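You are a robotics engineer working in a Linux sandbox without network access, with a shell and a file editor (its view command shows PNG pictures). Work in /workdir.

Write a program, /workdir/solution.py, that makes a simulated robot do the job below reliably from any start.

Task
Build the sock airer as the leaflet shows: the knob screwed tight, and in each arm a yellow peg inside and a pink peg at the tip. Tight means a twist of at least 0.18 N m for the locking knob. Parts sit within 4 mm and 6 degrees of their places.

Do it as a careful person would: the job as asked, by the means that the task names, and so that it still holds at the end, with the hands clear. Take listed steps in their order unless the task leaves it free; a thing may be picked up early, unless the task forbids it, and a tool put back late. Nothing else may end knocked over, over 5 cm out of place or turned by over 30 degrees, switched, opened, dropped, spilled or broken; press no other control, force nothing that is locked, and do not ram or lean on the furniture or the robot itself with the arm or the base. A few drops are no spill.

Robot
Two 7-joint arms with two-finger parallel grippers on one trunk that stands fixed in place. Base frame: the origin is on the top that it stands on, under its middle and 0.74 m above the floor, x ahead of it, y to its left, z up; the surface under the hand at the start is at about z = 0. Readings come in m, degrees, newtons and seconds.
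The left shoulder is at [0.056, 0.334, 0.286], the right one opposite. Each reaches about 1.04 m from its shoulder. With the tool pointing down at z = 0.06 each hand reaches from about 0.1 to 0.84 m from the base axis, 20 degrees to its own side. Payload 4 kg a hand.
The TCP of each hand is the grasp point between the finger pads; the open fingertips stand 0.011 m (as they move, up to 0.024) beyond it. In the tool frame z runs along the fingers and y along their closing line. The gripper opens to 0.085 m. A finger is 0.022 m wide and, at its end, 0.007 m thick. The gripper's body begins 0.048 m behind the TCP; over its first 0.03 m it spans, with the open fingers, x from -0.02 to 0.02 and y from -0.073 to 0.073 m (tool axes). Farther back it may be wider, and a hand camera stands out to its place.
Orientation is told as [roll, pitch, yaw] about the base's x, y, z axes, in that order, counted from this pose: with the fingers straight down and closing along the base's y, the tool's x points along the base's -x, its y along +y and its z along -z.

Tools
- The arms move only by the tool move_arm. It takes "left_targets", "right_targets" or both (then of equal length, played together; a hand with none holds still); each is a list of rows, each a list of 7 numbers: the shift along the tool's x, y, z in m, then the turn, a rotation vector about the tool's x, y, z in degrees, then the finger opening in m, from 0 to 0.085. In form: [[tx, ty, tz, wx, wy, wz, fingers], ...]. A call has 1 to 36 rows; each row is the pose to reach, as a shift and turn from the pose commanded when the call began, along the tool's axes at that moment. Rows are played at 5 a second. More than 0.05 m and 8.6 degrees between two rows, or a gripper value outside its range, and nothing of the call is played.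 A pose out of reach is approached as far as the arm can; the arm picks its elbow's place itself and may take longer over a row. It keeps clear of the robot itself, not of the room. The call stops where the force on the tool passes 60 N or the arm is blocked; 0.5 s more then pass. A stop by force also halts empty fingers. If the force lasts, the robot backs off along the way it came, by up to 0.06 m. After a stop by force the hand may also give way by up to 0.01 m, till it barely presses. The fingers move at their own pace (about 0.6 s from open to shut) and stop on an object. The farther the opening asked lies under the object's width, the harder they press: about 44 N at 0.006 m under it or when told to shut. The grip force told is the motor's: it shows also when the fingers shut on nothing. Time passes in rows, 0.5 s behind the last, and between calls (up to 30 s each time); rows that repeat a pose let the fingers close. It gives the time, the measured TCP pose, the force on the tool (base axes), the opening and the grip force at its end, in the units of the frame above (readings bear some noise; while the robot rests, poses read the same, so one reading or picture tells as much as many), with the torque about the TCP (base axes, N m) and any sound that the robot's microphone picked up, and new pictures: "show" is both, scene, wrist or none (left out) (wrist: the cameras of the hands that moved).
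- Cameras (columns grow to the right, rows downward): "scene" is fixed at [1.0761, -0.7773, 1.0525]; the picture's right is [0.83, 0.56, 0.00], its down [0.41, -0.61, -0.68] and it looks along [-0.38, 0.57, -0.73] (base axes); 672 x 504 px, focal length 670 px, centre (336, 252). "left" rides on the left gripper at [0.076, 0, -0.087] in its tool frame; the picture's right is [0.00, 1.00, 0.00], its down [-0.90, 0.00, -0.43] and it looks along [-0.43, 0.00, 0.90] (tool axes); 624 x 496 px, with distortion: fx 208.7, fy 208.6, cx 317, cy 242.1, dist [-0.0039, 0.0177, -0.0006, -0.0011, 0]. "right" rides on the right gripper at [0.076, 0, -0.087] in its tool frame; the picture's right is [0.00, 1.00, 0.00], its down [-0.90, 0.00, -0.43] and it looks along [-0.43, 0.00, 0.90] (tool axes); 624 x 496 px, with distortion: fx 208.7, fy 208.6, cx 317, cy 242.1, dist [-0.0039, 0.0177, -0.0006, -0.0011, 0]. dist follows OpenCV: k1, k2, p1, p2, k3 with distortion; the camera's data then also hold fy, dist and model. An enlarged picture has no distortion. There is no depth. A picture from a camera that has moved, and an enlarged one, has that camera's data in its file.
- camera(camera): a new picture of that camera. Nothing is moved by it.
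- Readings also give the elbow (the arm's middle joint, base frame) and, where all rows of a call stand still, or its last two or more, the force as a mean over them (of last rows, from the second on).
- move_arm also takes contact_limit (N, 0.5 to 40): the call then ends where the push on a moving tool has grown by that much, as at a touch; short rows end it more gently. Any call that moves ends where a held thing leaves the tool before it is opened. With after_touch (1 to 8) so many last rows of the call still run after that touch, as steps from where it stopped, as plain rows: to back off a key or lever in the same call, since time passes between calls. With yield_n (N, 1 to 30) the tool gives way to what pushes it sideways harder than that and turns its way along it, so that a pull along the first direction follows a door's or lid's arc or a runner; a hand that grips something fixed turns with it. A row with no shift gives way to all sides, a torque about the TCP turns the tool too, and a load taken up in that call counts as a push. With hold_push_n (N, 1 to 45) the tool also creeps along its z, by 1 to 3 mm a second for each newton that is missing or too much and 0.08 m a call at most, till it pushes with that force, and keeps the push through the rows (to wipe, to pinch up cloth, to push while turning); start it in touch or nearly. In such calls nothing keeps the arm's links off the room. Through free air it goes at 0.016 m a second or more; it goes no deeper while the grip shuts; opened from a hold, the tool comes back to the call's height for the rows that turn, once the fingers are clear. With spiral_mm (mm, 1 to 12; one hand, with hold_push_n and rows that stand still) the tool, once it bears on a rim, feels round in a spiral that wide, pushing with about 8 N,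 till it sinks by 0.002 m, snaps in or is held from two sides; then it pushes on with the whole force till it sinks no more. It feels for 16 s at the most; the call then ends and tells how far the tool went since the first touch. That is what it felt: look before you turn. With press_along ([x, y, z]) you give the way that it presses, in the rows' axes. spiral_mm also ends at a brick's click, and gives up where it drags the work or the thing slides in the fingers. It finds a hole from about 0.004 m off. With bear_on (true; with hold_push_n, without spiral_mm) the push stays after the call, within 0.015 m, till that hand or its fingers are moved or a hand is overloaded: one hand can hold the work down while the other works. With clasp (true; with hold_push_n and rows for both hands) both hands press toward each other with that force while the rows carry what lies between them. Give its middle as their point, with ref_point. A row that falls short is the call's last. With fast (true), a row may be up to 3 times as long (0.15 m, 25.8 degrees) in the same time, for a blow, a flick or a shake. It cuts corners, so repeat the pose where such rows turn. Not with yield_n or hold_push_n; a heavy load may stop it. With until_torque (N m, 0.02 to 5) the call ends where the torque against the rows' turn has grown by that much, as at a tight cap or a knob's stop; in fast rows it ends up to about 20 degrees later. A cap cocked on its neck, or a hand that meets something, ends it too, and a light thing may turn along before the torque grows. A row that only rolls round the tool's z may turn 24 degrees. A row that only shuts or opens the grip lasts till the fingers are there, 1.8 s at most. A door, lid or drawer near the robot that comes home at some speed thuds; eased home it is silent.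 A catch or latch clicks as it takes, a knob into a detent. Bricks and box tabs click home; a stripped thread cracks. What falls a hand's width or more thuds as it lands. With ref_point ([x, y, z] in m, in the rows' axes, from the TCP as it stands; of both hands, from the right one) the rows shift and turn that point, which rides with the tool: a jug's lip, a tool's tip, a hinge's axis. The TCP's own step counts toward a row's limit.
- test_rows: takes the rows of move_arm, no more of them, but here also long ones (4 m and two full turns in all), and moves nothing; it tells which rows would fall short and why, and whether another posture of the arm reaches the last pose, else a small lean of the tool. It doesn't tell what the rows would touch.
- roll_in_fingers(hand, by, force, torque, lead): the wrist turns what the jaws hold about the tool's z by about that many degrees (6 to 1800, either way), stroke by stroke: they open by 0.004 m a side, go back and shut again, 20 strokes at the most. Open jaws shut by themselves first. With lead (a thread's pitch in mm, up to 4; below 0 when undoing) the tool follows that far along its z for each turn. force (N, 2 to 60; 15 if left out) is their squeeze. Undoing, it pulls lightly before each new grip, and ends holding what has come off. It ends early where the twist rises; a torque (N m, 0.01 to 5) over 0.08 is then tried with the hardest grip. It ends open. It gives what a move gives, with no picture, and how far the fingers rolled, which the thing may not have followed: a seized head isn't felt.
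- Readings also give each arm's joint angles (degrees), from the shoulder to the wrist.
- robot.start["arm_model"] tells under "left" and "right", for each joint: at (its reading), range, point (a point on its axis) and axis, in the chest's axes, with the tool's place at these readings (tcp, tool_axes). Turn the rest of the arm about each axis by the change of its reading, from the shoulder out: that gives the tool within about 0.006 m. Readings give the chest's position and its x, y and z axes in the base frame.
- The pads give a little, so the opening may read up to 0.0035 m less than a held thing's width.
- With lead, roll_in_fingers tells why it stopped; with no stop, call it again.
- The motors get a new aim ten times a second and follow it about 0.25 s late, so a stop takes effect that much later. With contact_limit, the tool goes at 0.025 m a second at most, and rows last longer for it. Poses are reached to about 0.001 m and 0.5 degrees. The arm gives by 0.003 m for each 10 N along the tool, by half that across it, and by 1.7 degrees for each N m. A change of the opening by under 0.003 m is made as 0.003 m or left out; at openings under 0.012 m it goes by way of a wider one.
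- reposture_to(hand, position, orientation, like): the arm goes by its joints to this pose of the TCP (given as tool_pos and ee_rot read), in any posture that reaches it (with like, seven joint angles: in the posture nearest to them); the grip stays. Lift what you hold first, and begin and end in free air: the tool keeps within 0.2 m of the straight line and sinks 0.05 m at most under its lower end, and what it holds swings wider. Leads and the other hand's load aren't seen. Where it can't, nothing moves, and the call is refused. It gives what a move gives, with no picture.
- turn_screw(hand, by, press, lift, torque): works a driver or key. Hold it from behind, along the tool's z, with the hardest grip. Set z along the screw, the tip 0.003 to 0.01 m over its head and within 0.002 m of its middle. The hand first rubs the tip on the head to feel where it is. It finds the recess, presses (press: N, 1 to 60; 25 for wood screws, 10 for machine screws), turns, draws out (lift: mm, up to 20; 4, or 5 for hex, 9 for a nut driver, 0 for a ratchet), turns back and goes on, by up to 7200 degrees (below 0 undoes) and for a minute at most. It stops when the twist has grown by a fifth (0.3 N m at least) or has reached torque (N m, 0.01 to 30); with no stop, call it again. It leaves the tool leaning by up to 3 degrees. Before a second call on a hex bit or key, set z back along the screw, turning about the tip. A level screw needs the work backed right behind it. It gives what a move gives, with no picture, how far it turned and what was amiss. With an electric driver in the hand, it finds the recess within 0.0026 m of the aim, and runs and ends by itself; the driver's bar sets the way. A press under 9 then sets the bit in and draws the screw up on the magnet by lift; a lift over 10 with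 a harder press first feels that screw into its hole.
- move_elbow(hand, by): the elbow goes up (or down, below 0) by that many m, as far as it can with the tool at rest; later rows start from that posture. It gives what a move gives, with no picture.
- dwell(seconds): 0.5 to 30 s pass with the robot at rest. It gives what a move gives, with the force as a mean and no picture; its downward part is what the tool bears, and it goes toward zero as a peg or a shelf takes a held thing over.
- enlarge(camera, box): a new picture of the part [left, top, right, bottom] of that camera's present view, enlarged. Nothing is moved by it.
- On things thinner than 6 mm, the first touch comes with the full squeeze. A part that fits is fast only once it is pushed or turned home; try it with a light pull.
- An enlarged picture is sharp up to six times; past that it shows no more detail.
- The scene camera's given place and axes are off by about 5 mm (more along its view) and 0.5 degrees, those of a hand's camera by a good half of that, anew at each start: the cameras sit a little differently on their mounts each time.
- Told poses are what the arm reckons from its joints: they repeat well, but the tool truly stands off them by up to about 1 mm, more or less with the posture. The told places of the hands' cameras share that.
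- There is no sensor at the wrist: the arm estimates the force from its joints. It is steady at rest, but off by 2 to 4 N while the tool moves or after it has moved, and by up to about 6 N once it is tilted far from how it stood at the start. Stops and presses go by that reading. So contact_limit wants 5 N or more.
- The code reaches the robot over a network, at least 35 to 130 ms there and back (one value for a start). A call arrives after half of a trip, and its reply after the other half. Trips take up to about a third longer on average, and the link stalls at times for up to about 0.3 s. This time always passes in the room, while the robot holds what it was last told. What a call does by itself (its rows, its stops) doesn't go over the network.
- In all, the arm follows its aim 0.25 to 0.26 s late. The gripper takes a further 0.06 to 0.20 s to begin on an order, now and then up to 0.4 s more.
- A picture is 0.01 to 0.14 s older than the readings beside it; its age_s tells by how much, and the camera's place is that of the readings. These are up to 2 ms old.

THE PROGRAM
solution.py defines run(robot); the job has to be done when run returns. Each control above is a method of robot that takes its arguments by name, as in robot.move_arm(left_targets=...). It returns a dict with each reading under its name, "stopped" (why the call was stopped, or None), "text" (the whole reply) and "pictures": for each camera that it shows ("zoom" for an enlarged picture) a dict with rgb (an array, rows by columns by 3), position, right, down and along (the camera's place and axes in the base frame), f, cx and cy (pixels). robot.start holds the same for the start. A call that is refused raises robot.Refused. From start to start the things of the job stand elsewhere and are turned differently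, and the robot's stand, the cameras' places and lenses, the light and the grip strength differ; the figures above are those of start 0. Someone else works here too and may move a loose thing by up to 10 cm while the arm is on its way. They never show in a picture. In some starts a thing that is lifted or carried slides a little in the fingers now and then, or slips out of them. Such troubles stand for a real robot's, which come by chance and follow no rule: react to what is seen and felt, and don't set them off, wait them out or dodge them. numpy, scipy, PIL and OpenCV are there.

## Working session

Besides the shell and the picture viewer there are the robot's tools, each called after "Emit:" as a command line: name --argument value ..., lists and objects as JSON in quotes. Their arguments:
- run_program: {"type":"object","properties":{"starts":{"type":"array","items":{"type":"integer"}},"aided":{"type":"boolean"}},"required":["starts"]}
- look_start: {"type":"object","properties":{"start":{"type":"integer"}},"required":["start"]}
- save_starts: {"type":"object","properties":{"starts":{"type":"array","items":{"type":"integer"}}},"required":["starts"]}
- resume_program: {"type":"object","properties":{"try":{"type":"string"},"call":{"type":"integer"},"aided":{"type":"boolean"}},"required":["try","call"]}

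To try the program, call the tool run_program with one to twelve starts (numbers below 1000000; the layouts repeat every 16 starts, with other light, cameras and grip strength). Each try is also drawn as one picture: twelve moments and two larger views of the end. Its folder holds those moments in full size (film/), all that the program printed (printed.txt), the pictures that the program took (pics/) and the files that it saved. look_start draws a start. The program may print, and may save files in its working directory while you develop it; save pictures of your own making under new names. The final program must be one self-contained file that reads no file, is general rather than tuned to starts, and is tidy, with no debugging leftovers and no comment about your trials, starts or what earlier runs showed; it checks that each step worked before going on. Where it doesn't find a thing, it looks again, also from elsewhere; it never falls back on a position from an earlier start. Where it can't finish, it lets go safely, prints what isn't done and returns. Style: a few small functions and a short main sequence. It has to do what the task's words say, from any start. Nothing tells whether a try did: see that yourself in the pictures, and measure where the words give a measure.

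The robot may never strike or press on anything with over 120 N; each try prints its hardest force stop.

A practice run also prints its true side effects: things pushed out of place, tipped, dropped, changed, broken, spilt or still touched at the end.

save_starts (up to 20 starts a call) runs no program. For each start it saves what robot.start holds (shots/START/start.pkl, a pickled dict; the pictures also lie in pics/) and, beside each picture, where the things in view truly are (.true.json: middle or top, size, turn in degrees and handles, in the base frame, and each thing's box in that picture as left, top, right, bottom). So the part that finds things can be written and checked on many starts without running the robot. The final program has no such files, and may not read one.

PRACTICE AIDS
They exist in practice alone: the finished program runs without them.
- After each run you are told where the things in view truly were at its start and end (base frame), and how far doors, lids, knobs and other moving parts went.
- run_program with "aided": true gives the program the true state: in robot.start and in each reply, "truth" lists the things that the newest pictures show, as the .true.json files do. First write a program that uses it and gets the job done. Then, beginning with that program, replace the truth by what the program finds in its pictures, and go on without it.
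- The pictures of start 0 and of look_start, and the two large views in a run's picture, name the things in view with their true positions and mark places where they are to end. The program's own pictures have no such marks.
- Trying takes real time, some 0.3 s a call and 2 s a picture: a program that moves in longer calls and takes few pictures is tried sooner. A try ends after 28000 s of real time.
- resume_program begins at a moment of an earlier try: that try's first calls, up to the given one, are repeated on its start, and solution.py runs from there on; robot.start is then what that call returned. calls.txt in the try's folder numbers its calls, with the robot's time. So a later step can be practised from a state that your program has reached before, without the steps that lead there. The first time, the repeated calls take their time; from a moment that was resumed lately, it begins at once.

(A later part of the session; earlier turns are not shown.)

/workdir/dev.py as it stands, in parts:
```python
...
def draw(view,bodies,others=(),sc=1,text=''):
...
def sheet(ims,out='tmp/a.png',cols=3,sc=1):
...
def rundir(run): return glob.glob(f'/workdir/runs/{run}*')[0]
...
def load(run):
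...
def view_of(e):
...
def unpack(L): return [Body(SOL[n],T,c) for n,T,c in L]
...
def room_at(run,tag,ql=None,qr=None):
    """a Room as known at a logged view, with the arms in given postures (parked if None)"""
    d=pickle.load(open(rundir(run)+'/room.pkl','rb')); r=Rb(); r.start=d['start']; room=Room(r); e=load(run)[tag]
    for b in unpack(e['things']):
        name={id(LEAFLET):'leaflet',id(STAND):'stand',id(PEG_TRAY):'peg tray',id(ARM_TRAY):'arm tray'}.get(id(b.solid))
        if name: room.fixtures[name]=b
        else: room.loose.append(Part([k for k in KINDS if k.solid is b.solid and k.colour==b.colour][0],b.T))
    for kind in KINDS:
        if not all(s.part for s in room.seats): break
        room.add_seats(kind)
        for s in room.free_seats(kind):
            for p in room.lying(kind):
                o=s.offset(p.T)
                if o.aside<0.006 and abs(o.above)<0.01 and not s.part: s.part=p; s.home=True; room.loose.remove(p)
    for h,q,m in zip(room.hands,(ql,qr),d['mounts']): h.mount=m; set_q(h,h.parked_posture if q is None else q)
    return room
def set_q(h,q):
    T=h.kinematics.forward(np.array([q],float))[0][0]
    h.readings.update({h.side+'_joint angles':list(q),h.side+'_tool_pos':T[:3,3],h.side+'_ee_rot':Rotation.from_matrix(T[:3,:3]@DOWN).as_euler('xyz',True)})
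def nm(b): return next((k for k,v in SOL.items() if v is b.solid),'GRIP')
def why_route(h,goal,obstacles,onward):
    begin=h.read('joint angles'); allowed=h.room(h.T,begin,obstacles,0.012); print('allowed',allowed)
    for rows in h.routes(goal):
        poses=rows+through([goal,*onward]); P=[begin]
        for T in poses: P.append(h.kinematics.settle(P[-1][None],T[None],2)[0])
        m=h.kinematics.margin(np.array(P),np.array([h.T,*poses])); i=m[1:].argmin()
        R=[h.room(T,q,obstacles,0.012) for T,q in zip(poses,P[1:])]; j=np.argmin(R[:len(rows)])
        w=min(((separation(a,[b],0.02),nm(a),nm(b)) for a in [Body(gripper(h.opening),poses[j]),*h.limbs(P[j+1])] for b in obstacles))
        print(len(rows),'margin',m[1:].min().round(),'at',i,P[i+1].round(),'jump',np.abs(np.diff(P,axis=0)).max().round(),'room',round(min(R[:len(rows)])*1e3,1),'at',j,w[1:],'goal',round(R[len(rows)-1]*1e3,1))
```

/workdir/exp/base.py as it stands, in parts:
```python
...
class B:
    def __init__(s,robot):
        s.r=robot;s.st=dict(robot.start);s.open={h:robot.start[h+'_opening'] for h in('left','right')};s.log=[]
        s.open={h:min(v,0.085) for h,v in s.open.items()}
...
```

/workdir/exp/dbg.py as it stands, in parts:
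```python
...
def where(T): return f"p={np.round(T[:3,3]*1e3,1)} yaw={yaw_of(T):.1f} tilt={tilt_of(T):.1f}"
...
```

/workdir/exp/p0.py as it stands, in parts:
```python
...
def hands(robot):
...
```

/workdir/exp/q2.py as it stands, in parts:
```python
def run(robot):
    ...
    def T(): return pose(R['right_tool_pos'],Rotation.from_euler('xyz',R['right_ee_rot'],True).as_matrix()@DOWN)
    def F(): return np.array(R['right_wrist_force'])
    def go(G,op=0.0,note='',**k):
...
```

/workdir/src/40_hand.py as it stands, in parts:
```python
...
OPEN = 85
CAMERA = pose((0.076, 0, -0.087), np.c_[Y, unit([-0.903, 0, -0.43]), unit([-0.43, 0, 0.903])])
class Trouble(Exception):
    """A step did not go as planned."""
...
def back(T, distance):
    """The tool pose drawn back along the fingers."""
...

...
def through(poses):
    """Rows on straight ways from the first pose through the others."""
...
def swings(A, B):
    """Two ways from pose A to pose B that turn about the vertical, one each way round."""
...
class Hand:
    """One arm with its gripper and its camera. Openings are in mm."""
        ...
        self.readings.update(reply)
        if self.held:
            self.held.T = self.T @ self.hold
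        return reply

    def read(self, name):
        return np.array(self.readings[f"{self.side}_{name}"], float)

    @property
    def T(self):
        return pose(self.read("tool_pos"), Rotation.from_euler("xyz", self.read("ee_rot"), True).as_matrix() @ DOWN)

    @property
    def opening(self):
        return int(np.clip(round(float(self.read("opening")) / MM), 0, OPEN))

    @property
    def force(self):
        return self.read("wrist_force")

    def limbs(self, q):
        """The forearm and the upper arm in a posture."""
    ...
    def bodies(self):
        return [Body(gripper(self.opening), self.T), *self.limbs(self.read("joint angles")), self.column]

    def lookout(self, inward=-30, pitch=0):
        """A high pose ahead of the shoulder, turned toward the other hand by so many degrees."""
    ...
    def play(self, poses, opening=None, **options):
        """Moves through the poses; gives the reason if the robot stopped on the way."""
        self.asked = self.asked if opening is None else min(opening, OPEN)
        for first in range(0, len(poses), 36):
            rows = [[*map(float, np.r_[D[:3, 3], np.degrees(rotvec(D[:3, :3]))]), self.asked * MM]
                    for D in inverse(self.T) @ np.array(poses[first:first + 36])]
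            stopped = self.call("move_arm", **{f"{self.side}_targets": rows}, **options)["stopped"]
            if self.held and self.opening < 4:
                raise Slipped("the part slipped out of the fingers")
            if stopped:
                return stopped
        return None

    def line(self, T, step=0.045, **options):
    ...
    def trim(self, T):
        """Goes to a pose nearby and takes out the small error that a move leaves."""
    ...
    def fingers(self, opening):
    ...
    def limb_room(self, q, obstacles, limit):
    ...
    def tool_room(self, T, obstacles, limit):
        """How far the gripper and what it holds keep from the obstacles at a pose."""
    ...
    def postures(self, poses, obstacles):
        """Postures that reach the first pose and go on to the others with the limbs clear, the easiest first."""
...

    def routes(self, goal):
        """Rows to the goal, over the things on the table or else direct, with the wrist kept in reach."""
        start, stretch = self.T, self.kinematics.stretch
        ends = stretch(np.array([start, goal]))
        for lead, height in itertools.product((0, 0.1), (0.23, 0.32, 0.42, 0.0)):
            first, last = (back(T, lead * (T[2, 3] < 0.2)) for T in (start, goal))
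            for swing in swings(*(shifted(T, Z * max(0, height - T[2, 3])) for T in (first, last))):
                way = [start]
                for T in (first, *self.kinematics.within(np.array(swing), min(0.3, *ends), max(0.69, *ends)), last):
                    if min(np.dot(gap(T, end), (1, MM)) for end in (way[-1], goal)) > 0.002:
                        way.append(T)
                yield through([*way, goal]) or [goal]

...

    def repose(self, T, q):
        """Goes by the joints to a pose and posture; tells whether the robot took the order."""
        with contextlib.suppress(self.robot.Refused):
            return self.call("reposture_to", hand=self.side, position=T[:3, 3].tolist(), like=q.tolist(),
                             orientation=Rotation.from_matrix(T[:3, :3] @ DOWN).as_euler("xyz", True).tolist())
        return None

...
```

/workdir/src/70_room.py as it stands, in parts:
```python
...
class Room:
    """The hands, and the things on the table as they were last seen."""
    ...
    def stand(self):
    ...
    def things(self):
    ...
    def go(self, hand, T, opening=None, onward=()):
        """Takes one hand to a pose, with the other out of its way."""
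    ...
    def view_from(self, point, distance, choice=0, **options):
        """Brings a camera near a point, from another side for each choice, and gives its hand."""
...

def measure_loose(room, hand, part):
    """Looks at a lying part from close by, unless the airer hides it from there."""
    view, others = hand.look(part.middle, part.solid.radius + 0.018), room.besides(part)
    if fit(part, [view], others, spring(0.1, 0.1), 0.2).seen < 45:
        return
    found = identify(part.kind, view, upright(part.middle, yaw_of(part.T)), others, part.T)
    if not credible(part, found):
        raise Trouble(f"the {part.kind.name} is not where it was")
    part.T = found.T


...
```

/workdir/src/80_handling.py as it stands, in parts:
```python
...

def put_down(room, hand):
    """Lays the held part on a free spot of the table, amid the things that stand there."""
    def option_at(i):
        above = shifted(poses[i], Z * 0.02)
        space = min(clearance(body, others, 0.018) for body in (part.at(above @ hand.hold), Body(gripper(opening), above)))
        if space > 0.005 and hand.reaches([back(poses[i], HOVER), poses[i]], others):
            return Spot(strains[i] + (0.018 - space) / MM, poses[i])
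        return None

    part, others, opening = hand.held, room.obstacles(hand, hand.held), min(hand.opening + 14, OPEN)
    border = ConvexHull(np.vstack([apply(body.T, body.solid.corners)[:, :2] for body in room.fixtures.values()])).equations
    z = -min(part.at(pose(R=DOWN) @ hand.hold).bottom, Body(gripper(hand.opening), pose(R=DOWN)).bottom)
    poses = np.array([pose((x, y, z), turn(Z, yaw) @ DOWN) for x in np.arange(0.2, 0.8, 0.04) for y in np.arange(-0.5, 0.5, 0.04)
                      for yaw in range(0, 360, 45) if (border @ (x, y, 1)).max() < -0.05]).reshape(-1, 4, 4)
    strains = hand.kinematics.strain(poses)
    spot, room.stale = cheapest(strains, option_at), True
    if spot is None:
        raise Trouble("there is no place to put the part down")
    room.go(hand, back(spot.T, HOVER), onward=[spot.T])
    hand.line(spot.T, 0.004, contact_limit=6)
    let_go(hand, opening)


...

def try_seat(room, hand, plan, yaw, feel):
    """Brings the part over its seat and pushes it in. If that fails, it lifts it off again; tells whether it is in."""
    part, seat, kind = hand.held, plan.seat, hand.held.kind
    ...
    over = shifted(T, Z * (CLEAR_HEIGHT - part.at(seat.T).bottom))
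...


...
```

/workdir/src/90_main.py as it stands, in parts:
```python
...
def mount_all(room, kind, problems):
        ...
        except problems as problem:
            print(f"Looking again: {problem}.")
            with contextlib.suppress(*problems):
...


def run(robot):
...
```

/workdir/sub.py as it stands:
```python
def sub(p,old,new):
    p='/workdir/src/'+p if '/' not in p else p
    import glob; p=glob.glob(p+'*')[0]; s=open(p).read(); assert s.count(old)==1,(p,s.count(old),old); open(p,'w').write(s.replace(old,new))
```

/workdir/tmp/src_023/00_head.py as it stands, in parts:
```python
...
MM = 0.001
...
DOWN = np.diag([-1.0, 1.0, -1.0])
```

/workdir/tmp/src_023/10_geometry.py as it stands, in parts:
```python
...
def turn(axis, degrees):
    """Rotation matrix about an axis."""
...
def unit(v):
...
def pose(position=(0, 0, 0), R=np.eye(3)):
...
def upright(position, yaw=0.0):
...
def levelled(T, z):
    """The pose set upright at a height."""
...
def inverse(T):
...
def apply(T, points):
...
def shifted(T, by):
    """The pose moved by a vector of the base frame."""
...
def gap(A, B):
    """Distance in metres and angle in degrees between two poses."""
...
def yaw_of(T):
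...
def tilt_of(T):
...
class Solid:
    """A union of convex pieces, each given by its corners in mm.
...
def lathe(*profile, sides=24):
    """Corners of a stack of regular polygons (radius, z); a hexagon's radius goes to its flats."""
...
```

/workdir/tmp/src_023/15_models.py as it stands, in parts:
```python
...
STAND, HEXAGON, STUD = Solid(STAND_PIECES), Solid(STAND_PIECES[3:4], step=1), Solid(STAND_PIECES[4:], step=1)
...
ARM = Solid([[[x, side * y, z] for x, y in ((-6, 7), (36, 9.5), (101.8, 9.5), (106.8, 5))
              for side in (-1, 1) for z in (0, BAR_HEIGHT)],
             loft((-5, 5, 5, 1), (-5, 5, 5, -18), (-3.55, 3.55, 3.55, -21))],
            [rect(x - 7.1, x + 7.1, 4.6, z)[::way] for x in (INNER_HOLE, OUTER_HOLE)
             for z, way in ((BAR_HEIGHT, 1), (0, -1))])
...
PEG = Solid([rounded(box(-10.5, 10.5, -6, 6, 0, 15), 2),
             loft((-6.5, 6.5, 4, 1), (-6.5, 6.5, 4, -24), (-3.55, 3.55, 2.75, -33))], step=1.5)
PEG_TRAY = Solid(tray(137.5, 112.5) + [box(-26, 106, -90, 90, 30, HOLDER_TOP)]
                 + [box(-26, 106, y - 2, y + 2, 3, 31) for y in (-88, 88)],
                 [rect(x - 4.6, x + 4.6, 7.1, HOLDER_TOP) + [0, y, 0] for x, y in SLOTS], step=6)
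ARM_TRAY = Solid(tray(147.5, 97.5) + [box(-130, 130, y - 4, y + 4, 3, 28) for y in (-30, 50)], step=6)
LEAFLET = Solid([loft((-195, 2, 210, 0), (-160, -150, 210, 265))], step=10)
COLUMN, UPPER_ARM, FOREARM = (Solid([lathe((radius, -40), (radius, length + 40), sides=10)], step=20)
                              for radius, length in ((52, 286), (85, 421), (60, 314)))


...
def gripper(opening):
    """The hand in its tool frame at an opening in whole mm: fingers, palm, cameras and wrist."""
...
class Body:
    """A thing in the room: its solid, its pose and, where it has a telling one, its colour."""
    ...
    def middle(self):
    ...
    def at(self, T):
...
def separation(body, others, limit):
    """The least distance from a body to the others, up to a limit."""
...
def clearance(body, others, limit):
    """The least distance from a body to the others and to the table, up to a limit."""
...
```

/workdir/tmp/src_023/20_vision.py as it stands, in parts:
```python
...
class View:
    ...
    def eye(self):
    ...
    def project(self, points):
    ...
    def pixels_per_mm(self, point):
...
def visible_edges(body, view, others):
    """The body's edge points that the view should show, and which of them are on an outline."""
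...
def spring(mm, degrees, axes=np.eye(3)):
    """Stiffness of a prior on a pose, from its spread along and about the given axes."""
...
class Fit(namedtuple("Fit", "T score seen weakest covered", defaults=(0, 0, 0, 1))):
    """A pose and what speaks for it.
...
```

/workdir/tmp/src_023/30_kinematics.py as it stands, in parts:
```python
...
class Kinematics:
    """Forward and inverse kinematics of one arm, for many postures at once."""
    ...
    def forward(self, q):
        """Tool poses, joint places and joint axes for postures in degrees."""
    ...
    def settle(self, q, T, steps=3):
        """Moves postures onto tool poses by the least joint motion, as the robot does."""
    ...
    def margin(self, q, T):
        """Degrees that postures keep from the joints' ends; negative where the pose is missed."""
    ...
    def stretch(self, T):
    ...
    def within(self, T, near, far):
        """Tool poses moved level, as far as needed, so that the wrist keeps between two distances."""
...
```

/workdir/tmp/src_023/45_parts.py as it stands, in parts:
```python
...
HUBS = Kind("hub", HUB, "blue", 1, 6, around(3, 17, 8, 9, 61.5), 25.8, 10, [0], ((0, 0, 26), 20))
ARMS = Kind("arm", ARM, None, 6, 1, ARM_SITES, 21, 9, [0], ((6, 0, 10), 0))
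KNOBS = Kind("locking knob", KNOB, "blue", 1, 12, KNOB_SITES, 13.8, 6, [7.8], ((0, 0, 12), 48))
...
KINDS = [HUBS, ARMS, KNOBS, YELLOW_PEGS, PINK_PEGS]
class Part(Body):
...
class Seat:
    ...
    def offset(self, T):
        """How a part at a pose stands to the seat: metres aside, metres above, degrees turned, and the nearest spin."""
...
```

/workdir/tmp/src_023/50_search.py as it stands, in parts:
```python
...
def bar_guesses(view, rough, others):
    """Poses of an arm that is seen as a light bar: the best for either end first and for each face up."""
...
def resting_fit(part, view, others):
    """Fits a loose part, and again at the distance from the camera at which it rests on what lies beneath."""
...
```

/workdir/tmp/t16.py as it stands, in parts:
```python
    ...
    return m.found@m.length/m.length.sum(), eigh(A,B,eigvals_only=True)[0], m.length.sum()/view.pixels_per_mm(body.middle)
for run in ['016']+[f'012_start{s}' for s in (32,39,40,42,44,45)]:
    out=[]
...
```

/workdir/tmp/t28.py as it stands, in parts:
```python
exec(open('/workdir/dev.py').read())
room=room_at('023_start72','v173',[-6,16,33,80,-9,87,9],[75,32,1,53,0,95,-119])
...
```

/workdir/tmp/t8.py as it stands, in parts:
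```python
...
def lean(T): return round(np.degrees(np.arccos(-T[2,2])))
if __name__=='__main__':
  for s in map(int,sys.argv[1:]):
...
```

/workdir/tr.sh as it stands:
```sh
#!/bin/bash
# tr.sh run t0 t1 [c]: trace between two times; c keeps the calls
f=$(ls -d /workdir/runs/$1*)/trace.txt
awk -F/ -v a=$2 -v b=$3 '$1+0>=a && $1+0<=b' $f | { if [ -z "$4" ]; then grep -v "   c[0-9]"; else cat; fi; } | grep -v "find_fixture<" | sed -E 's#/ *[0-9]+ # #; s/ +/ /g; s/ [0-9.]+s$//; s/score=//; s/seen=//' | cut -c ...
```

```bash
cd /workdir && python3 - <<'E'
from sub import sub
sub('40','''        tool_needs = min(self.tool_room(T, obstacles, 0.012) for T in (self.T, goal)) - 0.002
        limbs_need = min(self.limb_room(begin, obstacles, 0.004) - 0.002, 0.002)
        if self.tool_room(goal, obstacles, 0) < -0.001:
            return None
''','''        here, there = (self.tool_room(T, obstacles, 0.012) - 0.002 for T in (self.T, goal))
        tool_needs, limbs_need = min(here, max(there, 0)), self.limb_room(begin, obstacles, 0.004) - 0.002
''')
E
cat > tmp/sim.py <<'E'
# offline kinematic simulation with perfect perception:  sim.py drops seed scenes...
exec(open('/workdir/dev.py').read())
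import traceback,os
VERB=os.environ.get('V')
class Refused(Exception): pass
class Fake:
    Refused=Refused
    def __init__(s,start):
        s.start=start; s.K={d:Kinematics(start,d) for d in('left','right')}; s.q={d:np.array(start[d+'_joint angles'],float) for d in s.K}
        s.op={d:0.085 for d in s.K}; s.width={d:0 for d in s.K}; s.time=0; s.hits={}; s.room=None; s.slip=None; s.reposes=0
    def T(s,d): return s.K[d].forward(s.q[d][None])[0][0]
    def reply(s,stopped=None):
        r=dict(stopped=stopped)
        for d in s.K:
            T=s.T(d); r.update({d+'_tool_pos':T[:3,3],d+'_ee_rot':Rotation.from_matrix(T[:3,:3]@DOWN).as_euler('xyz',True),d+'_joint angles':s.q[d],d+'_opening':s.op[d],d+'_wrist_force':np.zeros(3)})
        return r
    def audit(s,d):
        room=s.room; h=room.hands[d=='right']; T=s.T(d); f=sys._getframe(2); names=[]
        while f:
            if f.f_code.co_name not in('call','play','line','trim','travel','go','fingers','move_arm') : names.append(f.f_code.co_name)
            f=f.f_back
        obst=[b for b in room.things if b is not h.held and b is not h.other.held]+h.other.bodies
        mine=[Body(gripper(round(s.op[d]/MM)),T),*h.limbs(s.q[d])]+([h.held.at(T@h.hold)] if h.held and names[0] not in('push','enter','pick_up','try_seat') else [])
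        for a in mine:
            if clearance(a,obst,0)<-0.0025:
                v,b=min(((separation(a,[b],0),nm(b)) for b in obst)); 
                if a.bottom<v: v,b=a.bottom,'table'
                k=f'{names[0]}<{names[1]}:{nm(a)}/{b}'; s.hits[k]=min(s.hits.get(k,0),round(v*1e3))
    def move_arm(s,left_targets=None,right_targets=None,**o):
        d='left' if left_targets else 'right'; rows=left_targets or right_targets; T0=last=s.T(d)
        for n,row in enumerate(rows):
            T=T0@pose(row[:3],Rotation.from_rotvec(row[3:6],True).as_matrix()); a,b=gap(T,last); last=T
            if a>0.05 or b>8.6: raise Refused(f'row too long {a} {b}')
            q=s.K[d].settle(s.q[d][None],T[None],3)[0]; s.q[d]=np.clip(q,*s.K[d].limit.T)
            if row[6]>s.width[d]+1e-3: s.width[d]=0
            s.op[d]=max(row[6],s.width[d]); s.time+=0.2; s.audit(d)
        s.time+=0.5
        if gap(s.T(d),T)[0]>0.003: k='short:'+sys._getframe(3).f_code.co_name+'<'+sys._getframe(4).f_code.co_name; s.hits[k]=round(gap(s.T(d),T)[0]*1e3)
        if s.slip and s.room.hands[d=='right'].held and s.slip(s.room.hands[d=='right']): s.width[d]=s.op[d]=0; return s.reply('left the tool')
        return s.reply()
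    def reposture_to(s,hand,position,like,orientation):
        q0=s.q[hand]; s.reposes+=1; s.time+=np.abs(q0-like).max()/20
        for t in np.linspace(0,1,8): s.q[hand]=q0+(np.array(like)-q0)*t; s.audit(hand)
        return s.reply()
class Blind(View):
    def __init__(s,T,hands,half): s.T=s.told=T; s.hands=hands; s.f=208.7*3; s.centre=np.array([317,242.])*3; s.size=np.array([624,496])*3; s.half=half
    def shows(s,uv,border=4): return np.all((uv>s.half[0])&(uv<s.half[1]),axis=-1)
def look(self,point=None,radius=1.0):
    x,y,depth=Z if point is None else apply(inverse(self.T@CAMERA),point); size=np.array([624,496]); scale=208.7/max(depth,.02)
    half=size/size[1]*np.clip(np.inf if point is None else radius*scale,size[1]/12,size[1]/2); c=np.clip([x*scale+317,y*scale+242],half,size-half)
    return Blind(self.T@CAMERA,self.bodies[:1]+self.other.bodies,(3*(c-half),3*(c+half)))
Hand.look=look
def fit(body,views,others=(),*a,**k):
    v=views[0]; i,o=visible_edges(body,v,others); e=body.solid.edges; p=apply(body.T,e.points[i])
    L=np.linalg.norm(v.project(p+e.along[i]@body.T[:3,:3].T)-v.project(p),axis=1)/v.pixels_per_mm(body.middle)*np.where(o,1,.6)
    return Fit(body.T,0.8 if L.sum()>20 else 0,L.sum(),0.7,1)
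def refit(body,view,others,*a,**k): return fit(body,[view],others)
def identify(kind,view,rough,others,likely=None): return fit(Part(kind,likely),[view],others)
def seated_fit(part,home,view,others): return fit(part,[view],others)
def measure_hexagon(*a): pass
def get_bearings(room):
    room.stale=True
    for hand,stop in itertools.product(room.hands,((0,0),(35,0),(35,25))): room.go(hand,hand.lookout(*stop))
def explore(room,point,kinds,choice):
    hand=room.view_from(point,0.36,choice)
    for p in ALL:
        if p.kind in kinds and p not in room.things and np.linalg.norm(p.middle-point)<0.35 and fit(p,[hand.look(p.middle,p.solid.radius+0.018)],room.things).seen>(35 if p.colour else 140): room.loose.append(p)
_grip=grip
def grip(hand,T,width): hand.robot.width[hand.side]=0; hand.trim(back(T,0.025)); hand.line(T); hand.robot.width[hand.side]=width*MM; hand.fingers(0)
def push(hand,seat,distance,limit,rest,firm):
    if not hand.held: seat.part.T=shifted(seat.part.T,-Z*seat.offset(seat.part.T).above); distance-=0.001
    hand.line(shifted(hand.T,-Z*distance)); return distance
def screw(hand):
    hand.held=None; k=[p for p in ALL if p.kind is KNOBS][0]; k.T=shifted(k.T,-Z*0.0078); hand.line(shifted(hand.T,-Z*0.0078),opening=hand.opening+8); return True
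_let_go=let_go
def let_go(hand,opening):
    p=hand.held; _let_go(hand,opening)
    if p and sys._getframe(1).f_code.co_name=='put_down': drop(hand.robot.room,p,p.middle,0.005)
def attitudes(kind):
    r=RNG.random()
    if kind is ARMS: return [turn(X,90),turn(X,-90),turn(X,180),turn(Y,11),np.eye(3)][int(r*5)]
    if kind.solid is PEG: return [turn(X,86),turn(X,-86),turn(X,86),turn(Y,82),turn(Y,-82),turn(X,180)][int(r*6)]
    if kind is KNOBS: return [np.eye(3),turn(X,180),turn(X,180),turn(X,115)][int(r*4)]
    return [np.eye(3),turn(X,180),turn(Y,90),np.eye(3)][int(r*4)]
def drop(room,p,at,spread):
    others=[b for b in {*room.things,*ALL} if b is not p and b.middle[2]<0.1 or b.solid is LEAFLET]
    for n in range(200):
        T=pose(at*[1,1,0]+np.r_[RNG.normal(0,spread*(1+n/20),2),0.09],turn(Z,RNG.random()*360)@attitudes(p.kind))@pose(-p.solid.middle)
        if clearance(p.at(T),others,0.002)<0.001: continue
        while clearance(p.at(T),others,0.002)>0.0006: T=shifted(T,-Z*0.0005)
        b=p.at(T).bottom
        if b<0.006 or (p.kind is ARMS and n>0 and b<0.03) or (p.kind is not ARMS and 0.037<b<0.04) or (b<0.017 and np.linalg.norm(p.at(T).middle[:2]-room.stand.T[:2,3])<0.07): break
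    p.T=T; say(f'drop {p.kind.name} {np.round(p.middle*1e3)} t{tilt_of(T):.0f}')
_ts=take_stock
def take_stock(room):
    lost=[h.held for h in room.hands if h.held and h.opening<4]; _ts(room)
    for p in lost:
        if p in room.loose: room.loose.remove(p)
        drop(room,p,p.middle,0.03)
MSG=[]
def say(m):
    MSG.append(m)
    if VERB: _print(f'{ROB.time:.0f}',m,flush=True)
_print=print
def print(m):
    say(m.replace('Looking again: ','').replace('the ',''))
    if sum('drop' not in x and 'slipped' not in x for x in MSG)>5: raise KeyboardInterrupt
_init=Room.__init__
def init(self,robot): _init(self,robot); robot.room=self; self.fixtures=FIX
Room.__init__=init
def load_scene(s):
    if str(s).startswith('0'):
        d=rundir(s); L=load(s); e=next(e for e in L.values() if e['why'].startswith('measure_loose') and sum(n=='ARM' for n,_,_ in e['things'])); 
        e0=next(e for e in L.values() if e['why'].startswith('measure_loose'))
        bodies=unpack(e0['things']); bodies+=[b for b in unpack(e['things']) if b.solid is ARM and not any(c.solid is ARM for c in bodies)]
    else:
        d=rundir(f'012_start{s}'); sc=pickle.load(open(f'/workdir/tmp/scene{int(s)%16}.pkl','rb'))
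        bodies=unpack(sc['fixed'])+[Part(KINDS[k],T) for k,T in sc['loose']]
    fix={nm(b).lower().replace('_',' '):Body(b.solid,levelled(b.T,0)) for b in bodies if b.solid in(STAND,LEAFLET,PEG_TRAY,ARM_TRAY)}
    parts=[Part(k,b.T) for b in bodies for k in KINDS if k.solid is b.solid and k.colour==b.colour]
    return pickle.load(open(d+'/room.pkl','rb'))['start'],fix,parts
if __name__=='__main__':
  drops,seed=float(sys.argv[1]),int(sys.argv[2])
  for s in sys.argv[3:]:
    RNG=np.random.default_rng([seed,int(s[-2:])]); start,FIX,ALL=load_scene(s); MSG.clear(); t0=time.time()
    for p in ALL:
        if p.solid is PEG and tilt_of(p.T)>150 and clearance(p,list(FIX.values()),0)<-0.003: p.T=upright((*p.T[:2,3],0.038),yaw_of(FIX['peg tray'].T)+90); p.T[:2,3]=apply(FIX['peg tray'].T,(0.085,0.066,0))[:2]
    if seed:
        FIX['stand'].T=shifted(FIX['stand'].T,np.r_[RNG.uniform(-0.01,0.01,2),0])@upright((0,0,0),RNG.random()*60)
    ROB=Fake(start); w={HUBS:3,ARMS:1.5,KNOBS:2}
    ROB.slip=lambda h: h.T[2,3]>0.1 and np.linalg.norm(h.T[:2,3]-FIX['stand'].T[:2,3])>0.1 and gap(h.T,h.lookout())[0]>0.02 and RNG.random()<drops*w.get(h.held.kind,0.6)
    try: run(ROB)
    except KeyboardInterrupt: pass
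    except Exception: MSG.append(traceback.format_exc()[-500:])
    _print(s,seed,f'{ROB.time:.0f}s/{time.time()-t0:.0f}s reposes {ROB.reposes}',' | '.join(m for m in MSG if 'slipped' not in m),ROB.hits,flush=True)
E
(timeout 550 python3 tmp/sim.py 0 0 40 39 45 46 41 > tmp/o1.txt 2>&1 &) ; timeout 550 python3 tmp/sim.py 0 0 32 33 36 42 34 > tmp/o2.txt 2>&1; cat tmp/o1.txt tmp/o2.txt
```

```text
40 0 438s/52s reposes 7 right hand found no way to its goal. | The airer is built. {}
39 0 426s/25s reposes 9 The airer is built. {}
45 0 441s/41s reposes 10 The airer is built. {}
46 0 429s/30s reposes 9 The airer is built. {}
32 0 414s/37s reposes 4 The airer is built. {}
33 0 397s/20s reposes 7 The airer is built. {}
36 0 401s/29s reposes 3 The airer is built. {}
/workdir/src/40_hand.py:53: UserWarning: Gimbal lock detected. Setting third angle to zero since it is not possible to uniquely determine all angles.
  reply = getattr(self.robot, control)(**arguments)
42 0 437s/31s reposes 6 The airer is built. {}
34 0 390s/48s reposes 2 The airer is built. {}
```

```bash
cd /workdir && python3 - <<'E'
s=open('dev.py').read()
a=s.index('def why_route')
s=s[:a]+'''def why_route(h,goal,obstacles,onward,pr=print):
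    begin=h.read('joint angles'); pr('q',begin.round(),'from',(h.T[:3,3]*1e3).round(),'to',(goal[:3,3]*1e3).round(),goal[:3,2].round(2),'tool room',[round(h.tool_room(T,obstacles,0.012)*1e3,1) for T in (h.T,goal)],'postures',[q.round() for q in h.postures([goal,*onward],obstacles)])
    for rows in list(h.routes(goal))[::2]:
        poses=rows+through([goal,*onward]); P=[begin]
        for T in poses: P.append(h.kinematics.settle(P[-1][None],T[None],2)[0])
        m=h.kinematics.margin(np.array(P),np.array([h.T,*poses])); i=m[1:].argmin()
        R=[min(h.tool_room(T,obstacles,0.012) if k<len(rows) else 1,h.limb_room(q,obstacles,0.012)) for k,(T,q) in enumerate(zip(poses,P[1:]))]; j=np.argmin(R)
        w=min(((separation(a,[b],0.02),nm(a),nm(b)) for a in [Body(gripper(h.opening),poses[j]),*h.limbs(P[j+1])] for b in obstacles))
        pr(len(rows),'margin',m[1:].min().round(),'at',i,P[i+1].round(),'jump',np.abs(np.diff(P,axis=0)).max().round(),'room',round(min(R)*1e3,1),'at',j,w[1:])
'''
open('dev.py','w').write(s)
s=open('tmp/sim.py').read()
s=s.replace("_init=Room.__init__","""_travel=Hand.travel
def travel(h,goal,things,opening=None,onward=()):
    try: _travel(h,goal,things,opening,onward)
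    except Slipped: raise
    except Trouble:
        MSG.append('(drop-in '+sys._getframe(2).f_code.co_name+')')
        if VERB: _print(sys._getframe(2).f_code.co_name); why_route(h,goal,[t for t in things if t is not h.held]+h.other.bodies,onward,_print)
        raise
Hand.travel=travel
import warnings; warnings.simplefilter('ignore',UserWarning)
_init=Room.__init__""")
open('tmp/sim.py','w').write(s)
E
cat tmp/o1.txt | tail -1; (V=1 timeout 550 python3 tmp/sim.py 0 0 40 023_start72 023_start77 > tmp/o1.txt 2>&1 &) ; V=1 timeout 550 python3 tmp/sim.py 0 0 43 44 > tmp/o2.txt 2>&1; cat tmp/o1.txt tmp/o2.txt | cut -c1-250
```

```text
46 0 429s/30s reposes 9 The airer is built. {}
pick_up
q [ 88.  33.  30.  54. -16.  96.  70.] from [203. 189. 360.] to [217. 241. 126.] [ 0.  0. -1.] tool room [12.0, np.float64(9.1)] postures [array([ 87.,  49.,  26.,  69., -21.,  66.,  74.]), array([ 97.,  54.,  50.,  70.,41 0 423s/225s reposes 8 locki
argin 9.0 at 1 [ 86.  33.  30.  42. -17. 108.  69.] jump 7.0 room -3.9 at 6 ('GRIP', 'UPPER_ARM')
7 margin 25.0 at 0 [ 88.  35.  30.  56. -17.  92.  71.] jump 5.0 room -3.9 at 3 ('GRIP', 'UPPER_ARM')
203 right hand found no way to its goal.
438 The airer is built.
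40 0 438s/73s reposes 7 (drop-in pick_up) | right hand found no way to its goal. | The airer is built. {}
380 The airer is built.
023_start72 0 380s/49s reposes 2 The airer is built. {}
pick_up
q [ -5.  40. -74.  64.  39. 100.  78.] from [ 489. -101.  360.] to [250. 273. 126.] [ 0.  0. -1.] tool room [12.0, 12.0] postures [array([ 82.,  54.,  24.,  58., -20.,  72.,  74.]), array([ 91.,  58.,  47.,  58., -39.,  78.,  83.])]
15 margin 19.0 at 0 [ -1.  40. -74.  67.  39.  98.  73.] jump 7.0 room -7.7 at 16 ('UPPER_ARM', 'LEAFLET')
17 margin 13.0 at 10 [ 53.  51. -61.  39.  45. 104.  47.] jump 6.0 room -7.9 at 18 ('UPPER_ARM', 'LEAFLET')
21 margin 4.0 at 8 [ 38.  42. -66.  39.  42. 113.  58.] jump 7.0 room -8.2 at 22 ('UPPER_ARM', 'LEAFLET')
13 margin 20.0 at 0 [ -2.  40. -74.  68.  39.  97.  73.] jump 5.0 room -7.5 at 14 ('UPPER_ARM', 'LEAFLET')
16 margin 19.0 at 0 [ -1.  40. -74.  67.  39.  98.  73.] jump 7.0 room -7.7 at 17 ('UPPER_ARM', 'LEAFLET')
18 margin 13.0 at 10 [ 53.  51. -61.  39.  45. 104.  47.] jump 6.0 room -7.9 at 19 ('UPPER_ARM', 'LEAFLET')
22 margin 4.0 at 8 [ 38.  42. -66.  39.  42. 113.  58.] jump 7.0 room -8.3 at 23 ('UPPER_ARM', 'LEAFLET')
15 margin 19.0 at 0 [ -1.  40. -74.  67.  39.  98.  73.] jump 6.0 room -7.6 at 16 ('UPPER_ARM', 'LEAFLET')
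321 right hand found no way to its goal.
447 The airer is built.
023_start77 0 447s/54s reposes 10 (drop-in pick_up) | right hand found no way to its goal. | The airer is built. {}
132 there is no room to grip arm.
160 there is no room to grip arm.
179 there is no room to grip arm.
200 there is no room to grip arm.
221 there is no room to grip arm.
242 there is no room to grip arm.
43 0 242s/474s reposes 5 there is no room to grip arm. | there is no room to grip arm. | there is no room to grip arm. | there is no room to grip arm. | there is no room to grip arm. | there is no room to grip arm. {}
```

```bash
cd /workdir && cat > tmp/t29.py <<'E'
exec(open('/workdir/dev.py').read())
import re
for run in sys.argv[1:]:
    d=pickle.load(open(rundir(run)+'/room.pkl','rb')); K=Kinematics(d['start'],'right')
    L=load(run); first=[b for b in unpack(next(e for e in L.values() if e['things'])['things']) if b.solid is LEAFLET][0]
    print(run,first.T[:2,3]*1e3,yaw_of(first.T),[((b.T[:2,3]*1e3).round(),round(yaw_of(b.T),1)) for b in unpack(d['things']) if b.solid is LEAFLET])
    top=apply(first.T,np.c_[np.full(60,-0.155),np.linspace(-.21,.21,60),np.full(60,0.262)]); rows=[]
    for l in open(rundir(run)+'/trace.txt'):
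        m=re.search(r' c\d+ r .*F=\[(.*?)\] op=\S+ \[(.*?)\]',l)
        if m:
            q=np.array(m.group(2).split(),float); T,P,A=K.forward(q[None]); u=unit(P[0][3]-K.shoulder); r=top-K.shoulder; t=r@u; v=r-t[:,None]*u; i=np.linalg.norm(v,axis=1).argmin()
            rows.append((np.linalg.norm(v[i])*1e3,t[i]*1e3,v[i]@A[0][1]*1e3,l[:7],q,m.group(1)))
    for r in sorted(rows,key=lambda r:r[0])[:4]: print('  dist %.0f along %.0f side %.0f'%r[:3],*r[3:])
E
python3 tmp/t29.py 020_start55 020_start62 023_start72 023_start77 020_start52 020_start58; grep "LEAFLET" runs/020_start55/trace.txt | cut -c1-120
```

```text
020_start55 [ 353.72 -170.88] 42.61792121929812 [(array([ 354., -171.]), np.float64(42.6))]
  dist 88 along 147 side -7 1064.0/ [ 51.  68. -68.  54.  59.  87.  35.] -0.7  0.8  1.8
  dist 88 along 277 side 30  992.4/ [-16.  79. -99.  52.  38. 105.  87.]  0.  -2.3  1.2
  dist 93 along 192 side 29  793.8/ [ -94.  -71. -107.   40.  -65.   94.  -93.] -1.4 -0.2  2.6
  dist 98 along 140 side -2 1117.4/ [ 42.  64. -71.  72.  59.  81.  28.] -0.5 -0.2  0.4
020_start62 [ 318.82 -139.28] 42.35544875398906 [(array([ 319., -139.]), np.float64(42.4))]
  dist 82 along 145 side 2  359.4/ [ 37.  68.  52.  41. -35.  77. -55.]  1.  -2.1 -0.1
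  dist 95 along 146 side 18  901.4/ [  20.   65.   37.   41.  -41.   88. -138.]  1.5 -0.3  0.5
  dist 103 along 137 side -18 1399.3/ [ 63.  62. -26.  41.  23.  80.  56.]  2.  -1.2  0.8
  dist 105 along 130 side -7 1597.0/ [ 50.  60. -45.  63.  25.  77. 111.]  2.2 -1.2  1.1
023_start72 [ 275.88 -127.33] 41.08852841097392 [(array([ 275., -127.]), np.float64(41.3))]
  dist 106 along 111 side 41  236.7/ [  4.  58.  -9.  49.   5.  75. -54.] -0.5 -0.2  0.4
  dist 110 along 92 side 14  365.8/ [30. 50.  3. 77. 32. 44.  2.]  1.1 -0.6  0.1
  dist 114 along 91 side -39  761.2/ [  69.   50.    0.   62.   -0.   68. -114.]  0.9 -0.7  0.6
  dist 114 along 87 side 12  407.7/ [  31.   47.    8.   63.  -24.  104. -138.]  1.4 -1.   1.2
023_start77 [ 282.84 -131.39] 42.7179155887359 [(array([ 278., -138.]), np.float64(42.7))]
  dist 115 along 107 side 51  151.0/ [  2.  56. -30.  59.  27.  71. 100.] 1.8 1.  0.9
  dist 117 along 88 side 15   69.8/ [ 31.  46.  42.  50. -28.  93. -30.]  1.4 -0.1 -1. 
  dist 123 along 78 side -27  239.5/ [ 59.  43. -34.  53.  22.  90. -25.]  0.6  0.3 -0.4
  dist 125 along 100 side 76  249.7/ [-10.  56. -48.  72.  41.  69.  91.] 1.8 0.9 1.6
020_start52 [277.11 -24.59] 4.680225760623387 [(array([277., -25.]), np.float64(4.7))]
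  dist 79 along 87 side 8  616.5/ [ 43.  60. -23.  46.  20.  78.  30.] 1.9 0.1 0.3
  dist 86 along 80 side -56 1134.2/ [ 76.  64.  -1.  41.   6.  66. -30.] 2.6 0.5 0.7
  dist 86 along 80 side 4 1506.1/ [ 45.  55. -26.  58.  38.  67. 104.] 1.8 0.4 1.7
  dist 92 along 74 side -23  901.9/ [  58.   51.   22.   63.  -32.   60. -120.]  3.2  3.6 17.1
020_start58 [312.13 -16.04] 5.06895894612363 [(array([312., -16.]), np.float64(5.1))]
  dist 75 along 129 side 8 1377.1/ [ 36.  70. -56.  50.  53.  79. 103.]  1.3 -1.1  0.1
  dist 81 along 125 side 5 1373.0/ [ 37.  67. -58.  46.  52.  86. 105.]  0.5 -0.6 -0.8
  dist 110 along 101 side -4  621.1/ [  40.   52.   -4.   61.  -10.   58. -127.] -0.3 -0.7 -0.3
  dist 128 along 76 side 39 1340.4/ [  23.   42.  -20.   61.   13.   79. -140.]  1.1 -0.1  0.6
  27.7/  23  fit v0 find_fixture<find_fixtures LEAFLET p=[ 353.7 -170.9    0. ] yaw=42.6 tilt=0.0 score=0.73 seen=4803 c
 850.6/1035  fit v137 find_fixture<find_fixtures LEAFLET p=[ 359.6 -167.6   -0.1] yaw=42.5 tilt=0.1 score=0.74 seen=4963
1015.5/1236  fit v173 find_fixture<find_fixtures LEAFLET p=[ 356.  -170.1   -0. ] yaw=43.3 tilt=0.0 score=0.71 seen=4109
```

```bash
cd /workdir && grep -n "stopped\|blocked" runs/020_start55/trace.txt | cut -c1-260 | head; W=200 ./tr.sh 020_start55 790 832 c | grep "c[0-9]* r" | tail -32 | cut -c1-150; ls runs/023_start77/film | head -20
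```

```text
940: 992.4/1210    c688 r 7 travel<go p=[ 531.9 -109.6  242.9] F=[ 0.  -2.3  1.2] op=12.0 [-16.  79. -99.  52.  38. 105.  87.] stopped in row 7 (right hand): the arm was blocked (upper arm on something outside); the commanded pose is now the measured one
 793.8 c531 r 12 travel<go p=[283.7 305.5 125.3] F=[-1.4 -0.2 2.6] op=26.0 [ -94. -71. -107. 40. -65. 94. -93.] 
 795.0 c533 r 1 trim<grip p=[281.7 305. 91.5] F=[-2.2 -1.9 0.5] op=26.0 
 795.8 c534 r 1 trim<grip p=[282.8 305.1 90.3] F=[0.1 0.7 0.7] op=26.0 
 796.6 c535 r 1 trim<grip p=[281.7 305.1 91.6] F=[0.7 0.8 0.6] op=26.0 
 798.2 c536 r 1 grip<pick_up p=[282.7 304.7 65.6] F=[0.5 0. 1.4] op=26.0 
 798.9 c537 r 1 trim<grip p=[282.8 304.8 66. ] F=[-0.6 -0.7 3.1] op=26.0 
 799.7 c538 r 1 trim<grip p=[281.6 305.2 66.3] F=[-0.6 -0.9 0.2] op=26.0 
 800.4 c539 r 1 trim<grip p=[282.8 304.7 65.3] F=[-0.3 -1.5 2.5] op=26.0 
 801.6 c540 r 1 fingers<grip p=[282.5 305. 65.7] F=[-0.7 -1.1 2. ] op=12.0 
 804.0 c541 r 2 pick_up<next_step p=[282.1 305.2 106.4] F=[ 0.1 0.2 -1. ] op=12.0 
 805.1 c542 r 2 pick_up<next_step p=[283.2 304. 166.2] F=[-1.3 -0.1 2.3] op=12.0 
 809.5 c544 r 18 travel<go p=[392.3 35.6 237.6] F=[-0.1 0. 1.3] op=12.0 [-103. -39. -120. 81. -35. 80. 61.] 
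 810.7 c547 r 1 try_seat<insert p=[421.4 50.9 238.5] F=[-0.4 -1.3 -0.4] op=12.0 
 812.6 c548 r 1 enter<try_seat p=[419.2 51.8 206.5] F=[ 1. -1.3 2.9] op=12.0 
 813.4 c549 r 1 trim<enter p=[420.2 51.6 204.1] F=[0.3 0.1 2.2] op=12.0 
 814.1 c550 r 1 trim<enter p=[420.1 50.5 203.9] F=[-0.6 0.1 0.4] op=12.0 
 814.9 c551 r 1 trim<enter p=[420.2 51.5 203.9] F=[ 1.5 -0.8 2.6] op=12.0 
 816.3 c552 r 4 enter<try_seat p=[419.3 51.4 196.7] F=[ 0.5 -0.5 2.3] op=12.0 
 817.0 c553 r 1 push<try_seat p=[419.5 51.4 194.1] F=[-0.2 -1.9 5.1] op=12.0 
 817.8 c554 r 1 push<try_seat p=[420.3 52.1 191.3] F=[ 0.1 -1.8 8.9] op=12.0 
 818.6 c555 r 1 push<try_seat p=[420.7 53.9 185.2] F=[ 0.9 -0.5 9. ] op=12.0 
 819.4 c556 r 1 push<try_seat p=[420.4 53.5 181.1] F=[1.1 0.5 9.2] op=12.0 
 820.1 c557 r 1 push<try_seat p=[420. 53.3 176.1] F=[1.7 0.3 9.1] op=12.0 
 820.9 c558 r 1 push<try_seat p=[419.4 53.5 173.3] F=[1.2 0.1 7.8] op=12.0 
 821.6 c559 r 1 push<try_seat p=[419.2 53.2 168.4] F=[ 1.3 0.2 10.3] op=12.0 
 822.4 c560 r 1 push<try_seat p=[419.3 53.4 167.6] F=[-1.2 -0.5 15.9] op=12.0 
 823.2 c561 r 1 push<try_seat p=[419.8 54.4 167.5] F=[-5.2 -3.2 28. ] op=12.0 
 823.9 c562 r 1 trim<push p=[419.9 52.6 167.9] F=[ 0. 1.6 18.8] op=12.0 
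 824.7 c563 r 1 trim<push p=[419.6 52.1 168.2] F=[ 0.8 4. 12.2] op=12.0 
 825.5 c564 r 1 trim<push p=[419.1 51.4 168.1] F=[1.3 5.4 5.2] op=12.0 
 827.1 c566 r 1 fingers<let_go p=[419. 51.3 168.4] F=[-1.1 1.5 0.2] op=26.0 
 828.2 c567 r 2 let_go<leave_in_seat p=[417.4 47.8 225. ] F=[-1.3 -0.1 0.6] op=26.0 
00_0s.png
01_22s.png
02_59s.png
03_97s.png
04_124s.png
05_161s.png
06_206s.png
07_255s.png
08_317s.png
09_449s.png
10_562s.png
11_682s.png
```

```bash
cd /workdir && python3 - <<'E'
from sub import sub
sub('15','''COLUMN, UPPER_ARM, FOREARM = (Solid([lathe((radius, -40), (radius, length + 40), sides=10)], step=20)
                              for radius, length in ((52, 286), (85, 421), (60, 314)))
''','''COLUMN = Solid([lathe((52, -40), (52, 326), sides=10)], step=20)
UPPER_ARM = Solid([lathe((66, -40), (66, 200), sides=10), lathe((66, 150), (92, 250), (92, 461), sides=10)], step=20)
FOREARM = Solid([lathe((60, -40), (60, 354), sides=10)], step=20)
''')
s=open('src/40_hand.py').read()
a=s.index('    def routes(self, goal)'); b=s.index('    def repose(')
s=s[:a]+'''    def routes(self, start, goal):
        """Rows from pose to pose, over the things on the table or else direct, with the wrist kept in reach."""
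        ends = self.kinematics.stretch(np.array([start, goal]))
        for lead, height in itertools.product((0, 0.1), (0.23, 0.32, 0.42, 0.0)):
            first, last = (back(T, lead * (T[2, 3] < 0.2)) for T in (start, goal))
            for swing in swings(*(shifted(T, Z * max(0, height - T[2, 3])) for T in (first, last))):
                way = [start]
                for T in (first, *self.kinematics.within(np.array(swing), min(0.3, *ends), max(0.69, *ends)), last):
                    if min(np.dot(gap(T, end), (1, MM)) for end in (way[-1], goal)) > 0.002:
                        way.append(T)
                yield through([*way, goal]) or [goal]

    def route(self, start, posture, goal, obstacles, onward=()):
        """The first route from a pose and posture on which the joints stay in range and nothing is touched, or None."""
        here, there = (self.tool_room(T, obstacles, 0.012) - 0.002 for T in (start, goal))
        tool_needs, limbs_need = min(here, max(there, 0)), self.limb_room(posture, obstacles, 0.004) - 0.002
        for rows in self.routes(start, goal):
            poses, postures = rows + through([goal, *onward]), [posture]
            for T in poses:
                postures.append(self.kinematics.settle(postures[-1][None], T[None], 2)[0])
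            margins = self.kinematics.margin(np.array(postures), np.array([start, *poses]))
            if (margins[1:].min() >= min(3, margins[0] - 1) and np.abs(np.diff(postures, axis=0)).max() < 30
                    and all(self.tool_room(T, obstacles, 0.012) > tool_needs for T in rows)
                    and all(self.limb_room(q, obstacles, 0.004) > limbs_need for q in postures[1:])):
                return rows
        return None

    def travel(self, goal, things, opening=None, onward=()):
        """Goes to a pose in free air, in a posture from which the onward poses can be reached."""
        obstacles = [thing for thing in things if thing is not self.held] + self.other.bodies
        self.asked = self.asked if opening is None or self.held else min(opening, OPEN)
        rows = self.route(self.T, self.posture, goal, obstacles, onward) or self.change_posture(goal, obstacles, onward)
        if not rows or self.play(rows) or gap(self.T, goal)[0] > 0.005:
            raise Trouble(f"the {self.side} hand found no way to its goal")

    def change_posture(self, goal, obstacles, onward):
        """Goes by the joints, high over the table, to a posture from which a route leads to the goal, and gives that."""
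        def high(T, far):
            return self.kinematics.within(shifted(T, Z * max(0, 0.36 - T[2, 3]))[None], 0.33, far)[0]

        self.play(self.route(self.T, self.posture, high(self.T, 0.66), obstacles) or [])
        for above in (high(goal, far) for far in (0.66, 0.55, 0.45)):
            for q in self.postures([above], obstacles) if self.tool_room(above, obstacles, 0.02) > 0.015 else ():
                if (rows := self.route(above, q, goal, obstacles, onward)) and self.repose(above, q):
                    return through([self.T, above]) + rows
        return None

'''+s[b:]
s=s.replace('''    @property
    def force(self):''','''    @property
    def posture(self):
        return self.read("joint angles")

    @property
    def force(self):''').replace('*self.limbs(self.read("joint angles")), self.column','*self.limbs(self.posture), self.column')
open('src/40_hand.py','w').write(s)
s=open('dev.py').read().replace('h.routes(goal)','h.routes(h.T,goal)'); open('dev.py','w').write(s)
E
(V=1 timeout 550 python3 tmp/sim.py 0 0 40 023_start77 41 > tmp/o1.txt 2>&1 &) ; V=1 timeout 550 python3 tmp/sim.py 0 0 43 44 > tmp/o2.txt 2>&1; cat tmp/o1.txt tmp/o2.txt | cut -c1-250
```

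```text
354 The airer is built.
40 0 354s/35s reposes 3 The airer is built. {}
390 The airer is built.
023_start77 0 390s/29s reposes 5 The airer is built. {}
451 The airer is built.
43 0 451s/50s reposes 9 The airer is built. {}
435 The airer is built.
44 0 435s/33s reposes 6 The airer is built. {'repose<change_posture:GRIP/HUB': -3, 'repose<change_posture:ARM/ARM': -5}
```

```bash
cd /workdir && python3 - <<'E'
s=open('tmp/sim.py').read()
s=s.replace("        q0=s.q[hand]; s.reposes+=1;","""        q0=s.q[hand]; P=s.K[hand].forward(np.linspace(q0,like,12))[0][:,:3,3]; u=unit(P[-1]-P[0]); r=P-P[0]
        if P[:,2].min()<min(P[0,2],P[-1,2])-0.05 or np.linalg.norm(r-np.outer(np.clip(r@u,0,np.linalg.norm(r[-1])),u),axis=1).max()>0.2: raise Refused('sinks')
        s.reposes+=1;""")
open('tmp/sim.py','w').write(s)
E
(timeout 3000 python3 tmp/sim.py 0.03 1 32 33 34 36 39 40 41 42 43 44 45 46 > tmp/o1.txt 2>&1 &)
cat > tmp/t30.py <<'E'
exec(open('/workdir/dev.py').read())
e=load('023_start77')['v105']; v=view_of(e); things=unpack(e['things']); likely=e['likely']
things.pop(min(range(len(things)),key=lambda i:np.linalg.norm(things[i].T-likely)))
rough=e['fits'][-1][0]; part=Part(ARMS,rough); ims=[]
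true=e['truth']; print([ (t['centre'],t['yaw'],t['tilt']) for t in (true if isinstance(true,list) else true['things']) if 'arm' in t['name'] and t['centre'][2]<0.1])
S=[refit(part.at(likely),v,things,spring(4,5),6).T,*bar_guesses(v,rough,things)]
F=[resting_fit(part.at(T),v,things) for T in S]
for f in [F[0]]+sorted(F,key=lambda f:-f.evidence)[:5]:
    print((f.T[:3,3]*1e3).round(1),round(yaw_of(f.T)),round(tilt_of(f.T)),'score %.2f seen %.0f weakest %.2f'%(f.score,f.seen,f.weakest),'clear %.1f'%(clearance(part.at(f.T),things,0.01)*1e3)); ims.append(draw(v,[part.at(f.T)],things))
sheet(ims,cols=3,sc=0.8)
E
python3 tmp/t30.py
```

```text
[]
[ 590.4 -269.8   38.6] 154 82 score 0.96 seen 247 weakest 0.86 clear -4.0
[ 590.4 -269.8   38.6] 154 82 score 0.96 seen 247 weakest 0.86 clear -4.0
[ 590.5 -269.8   38.5] 154 82 score 0.96 seen 246 weakest 0.86 clear -4.1
[ 591.1 -270.2   38. ] 154 83 score 0.95 seen 228 weakest 0.81 clear -4.0
[ 585.8 -278.6   39.9] 154 98 score 0.87 seen 262 weakest 0.44 clear -4.1
[ 499.3 -223.2   21.1] -26 81 score 0.73 seen 302 weakest 0.28 clear -0.4
```

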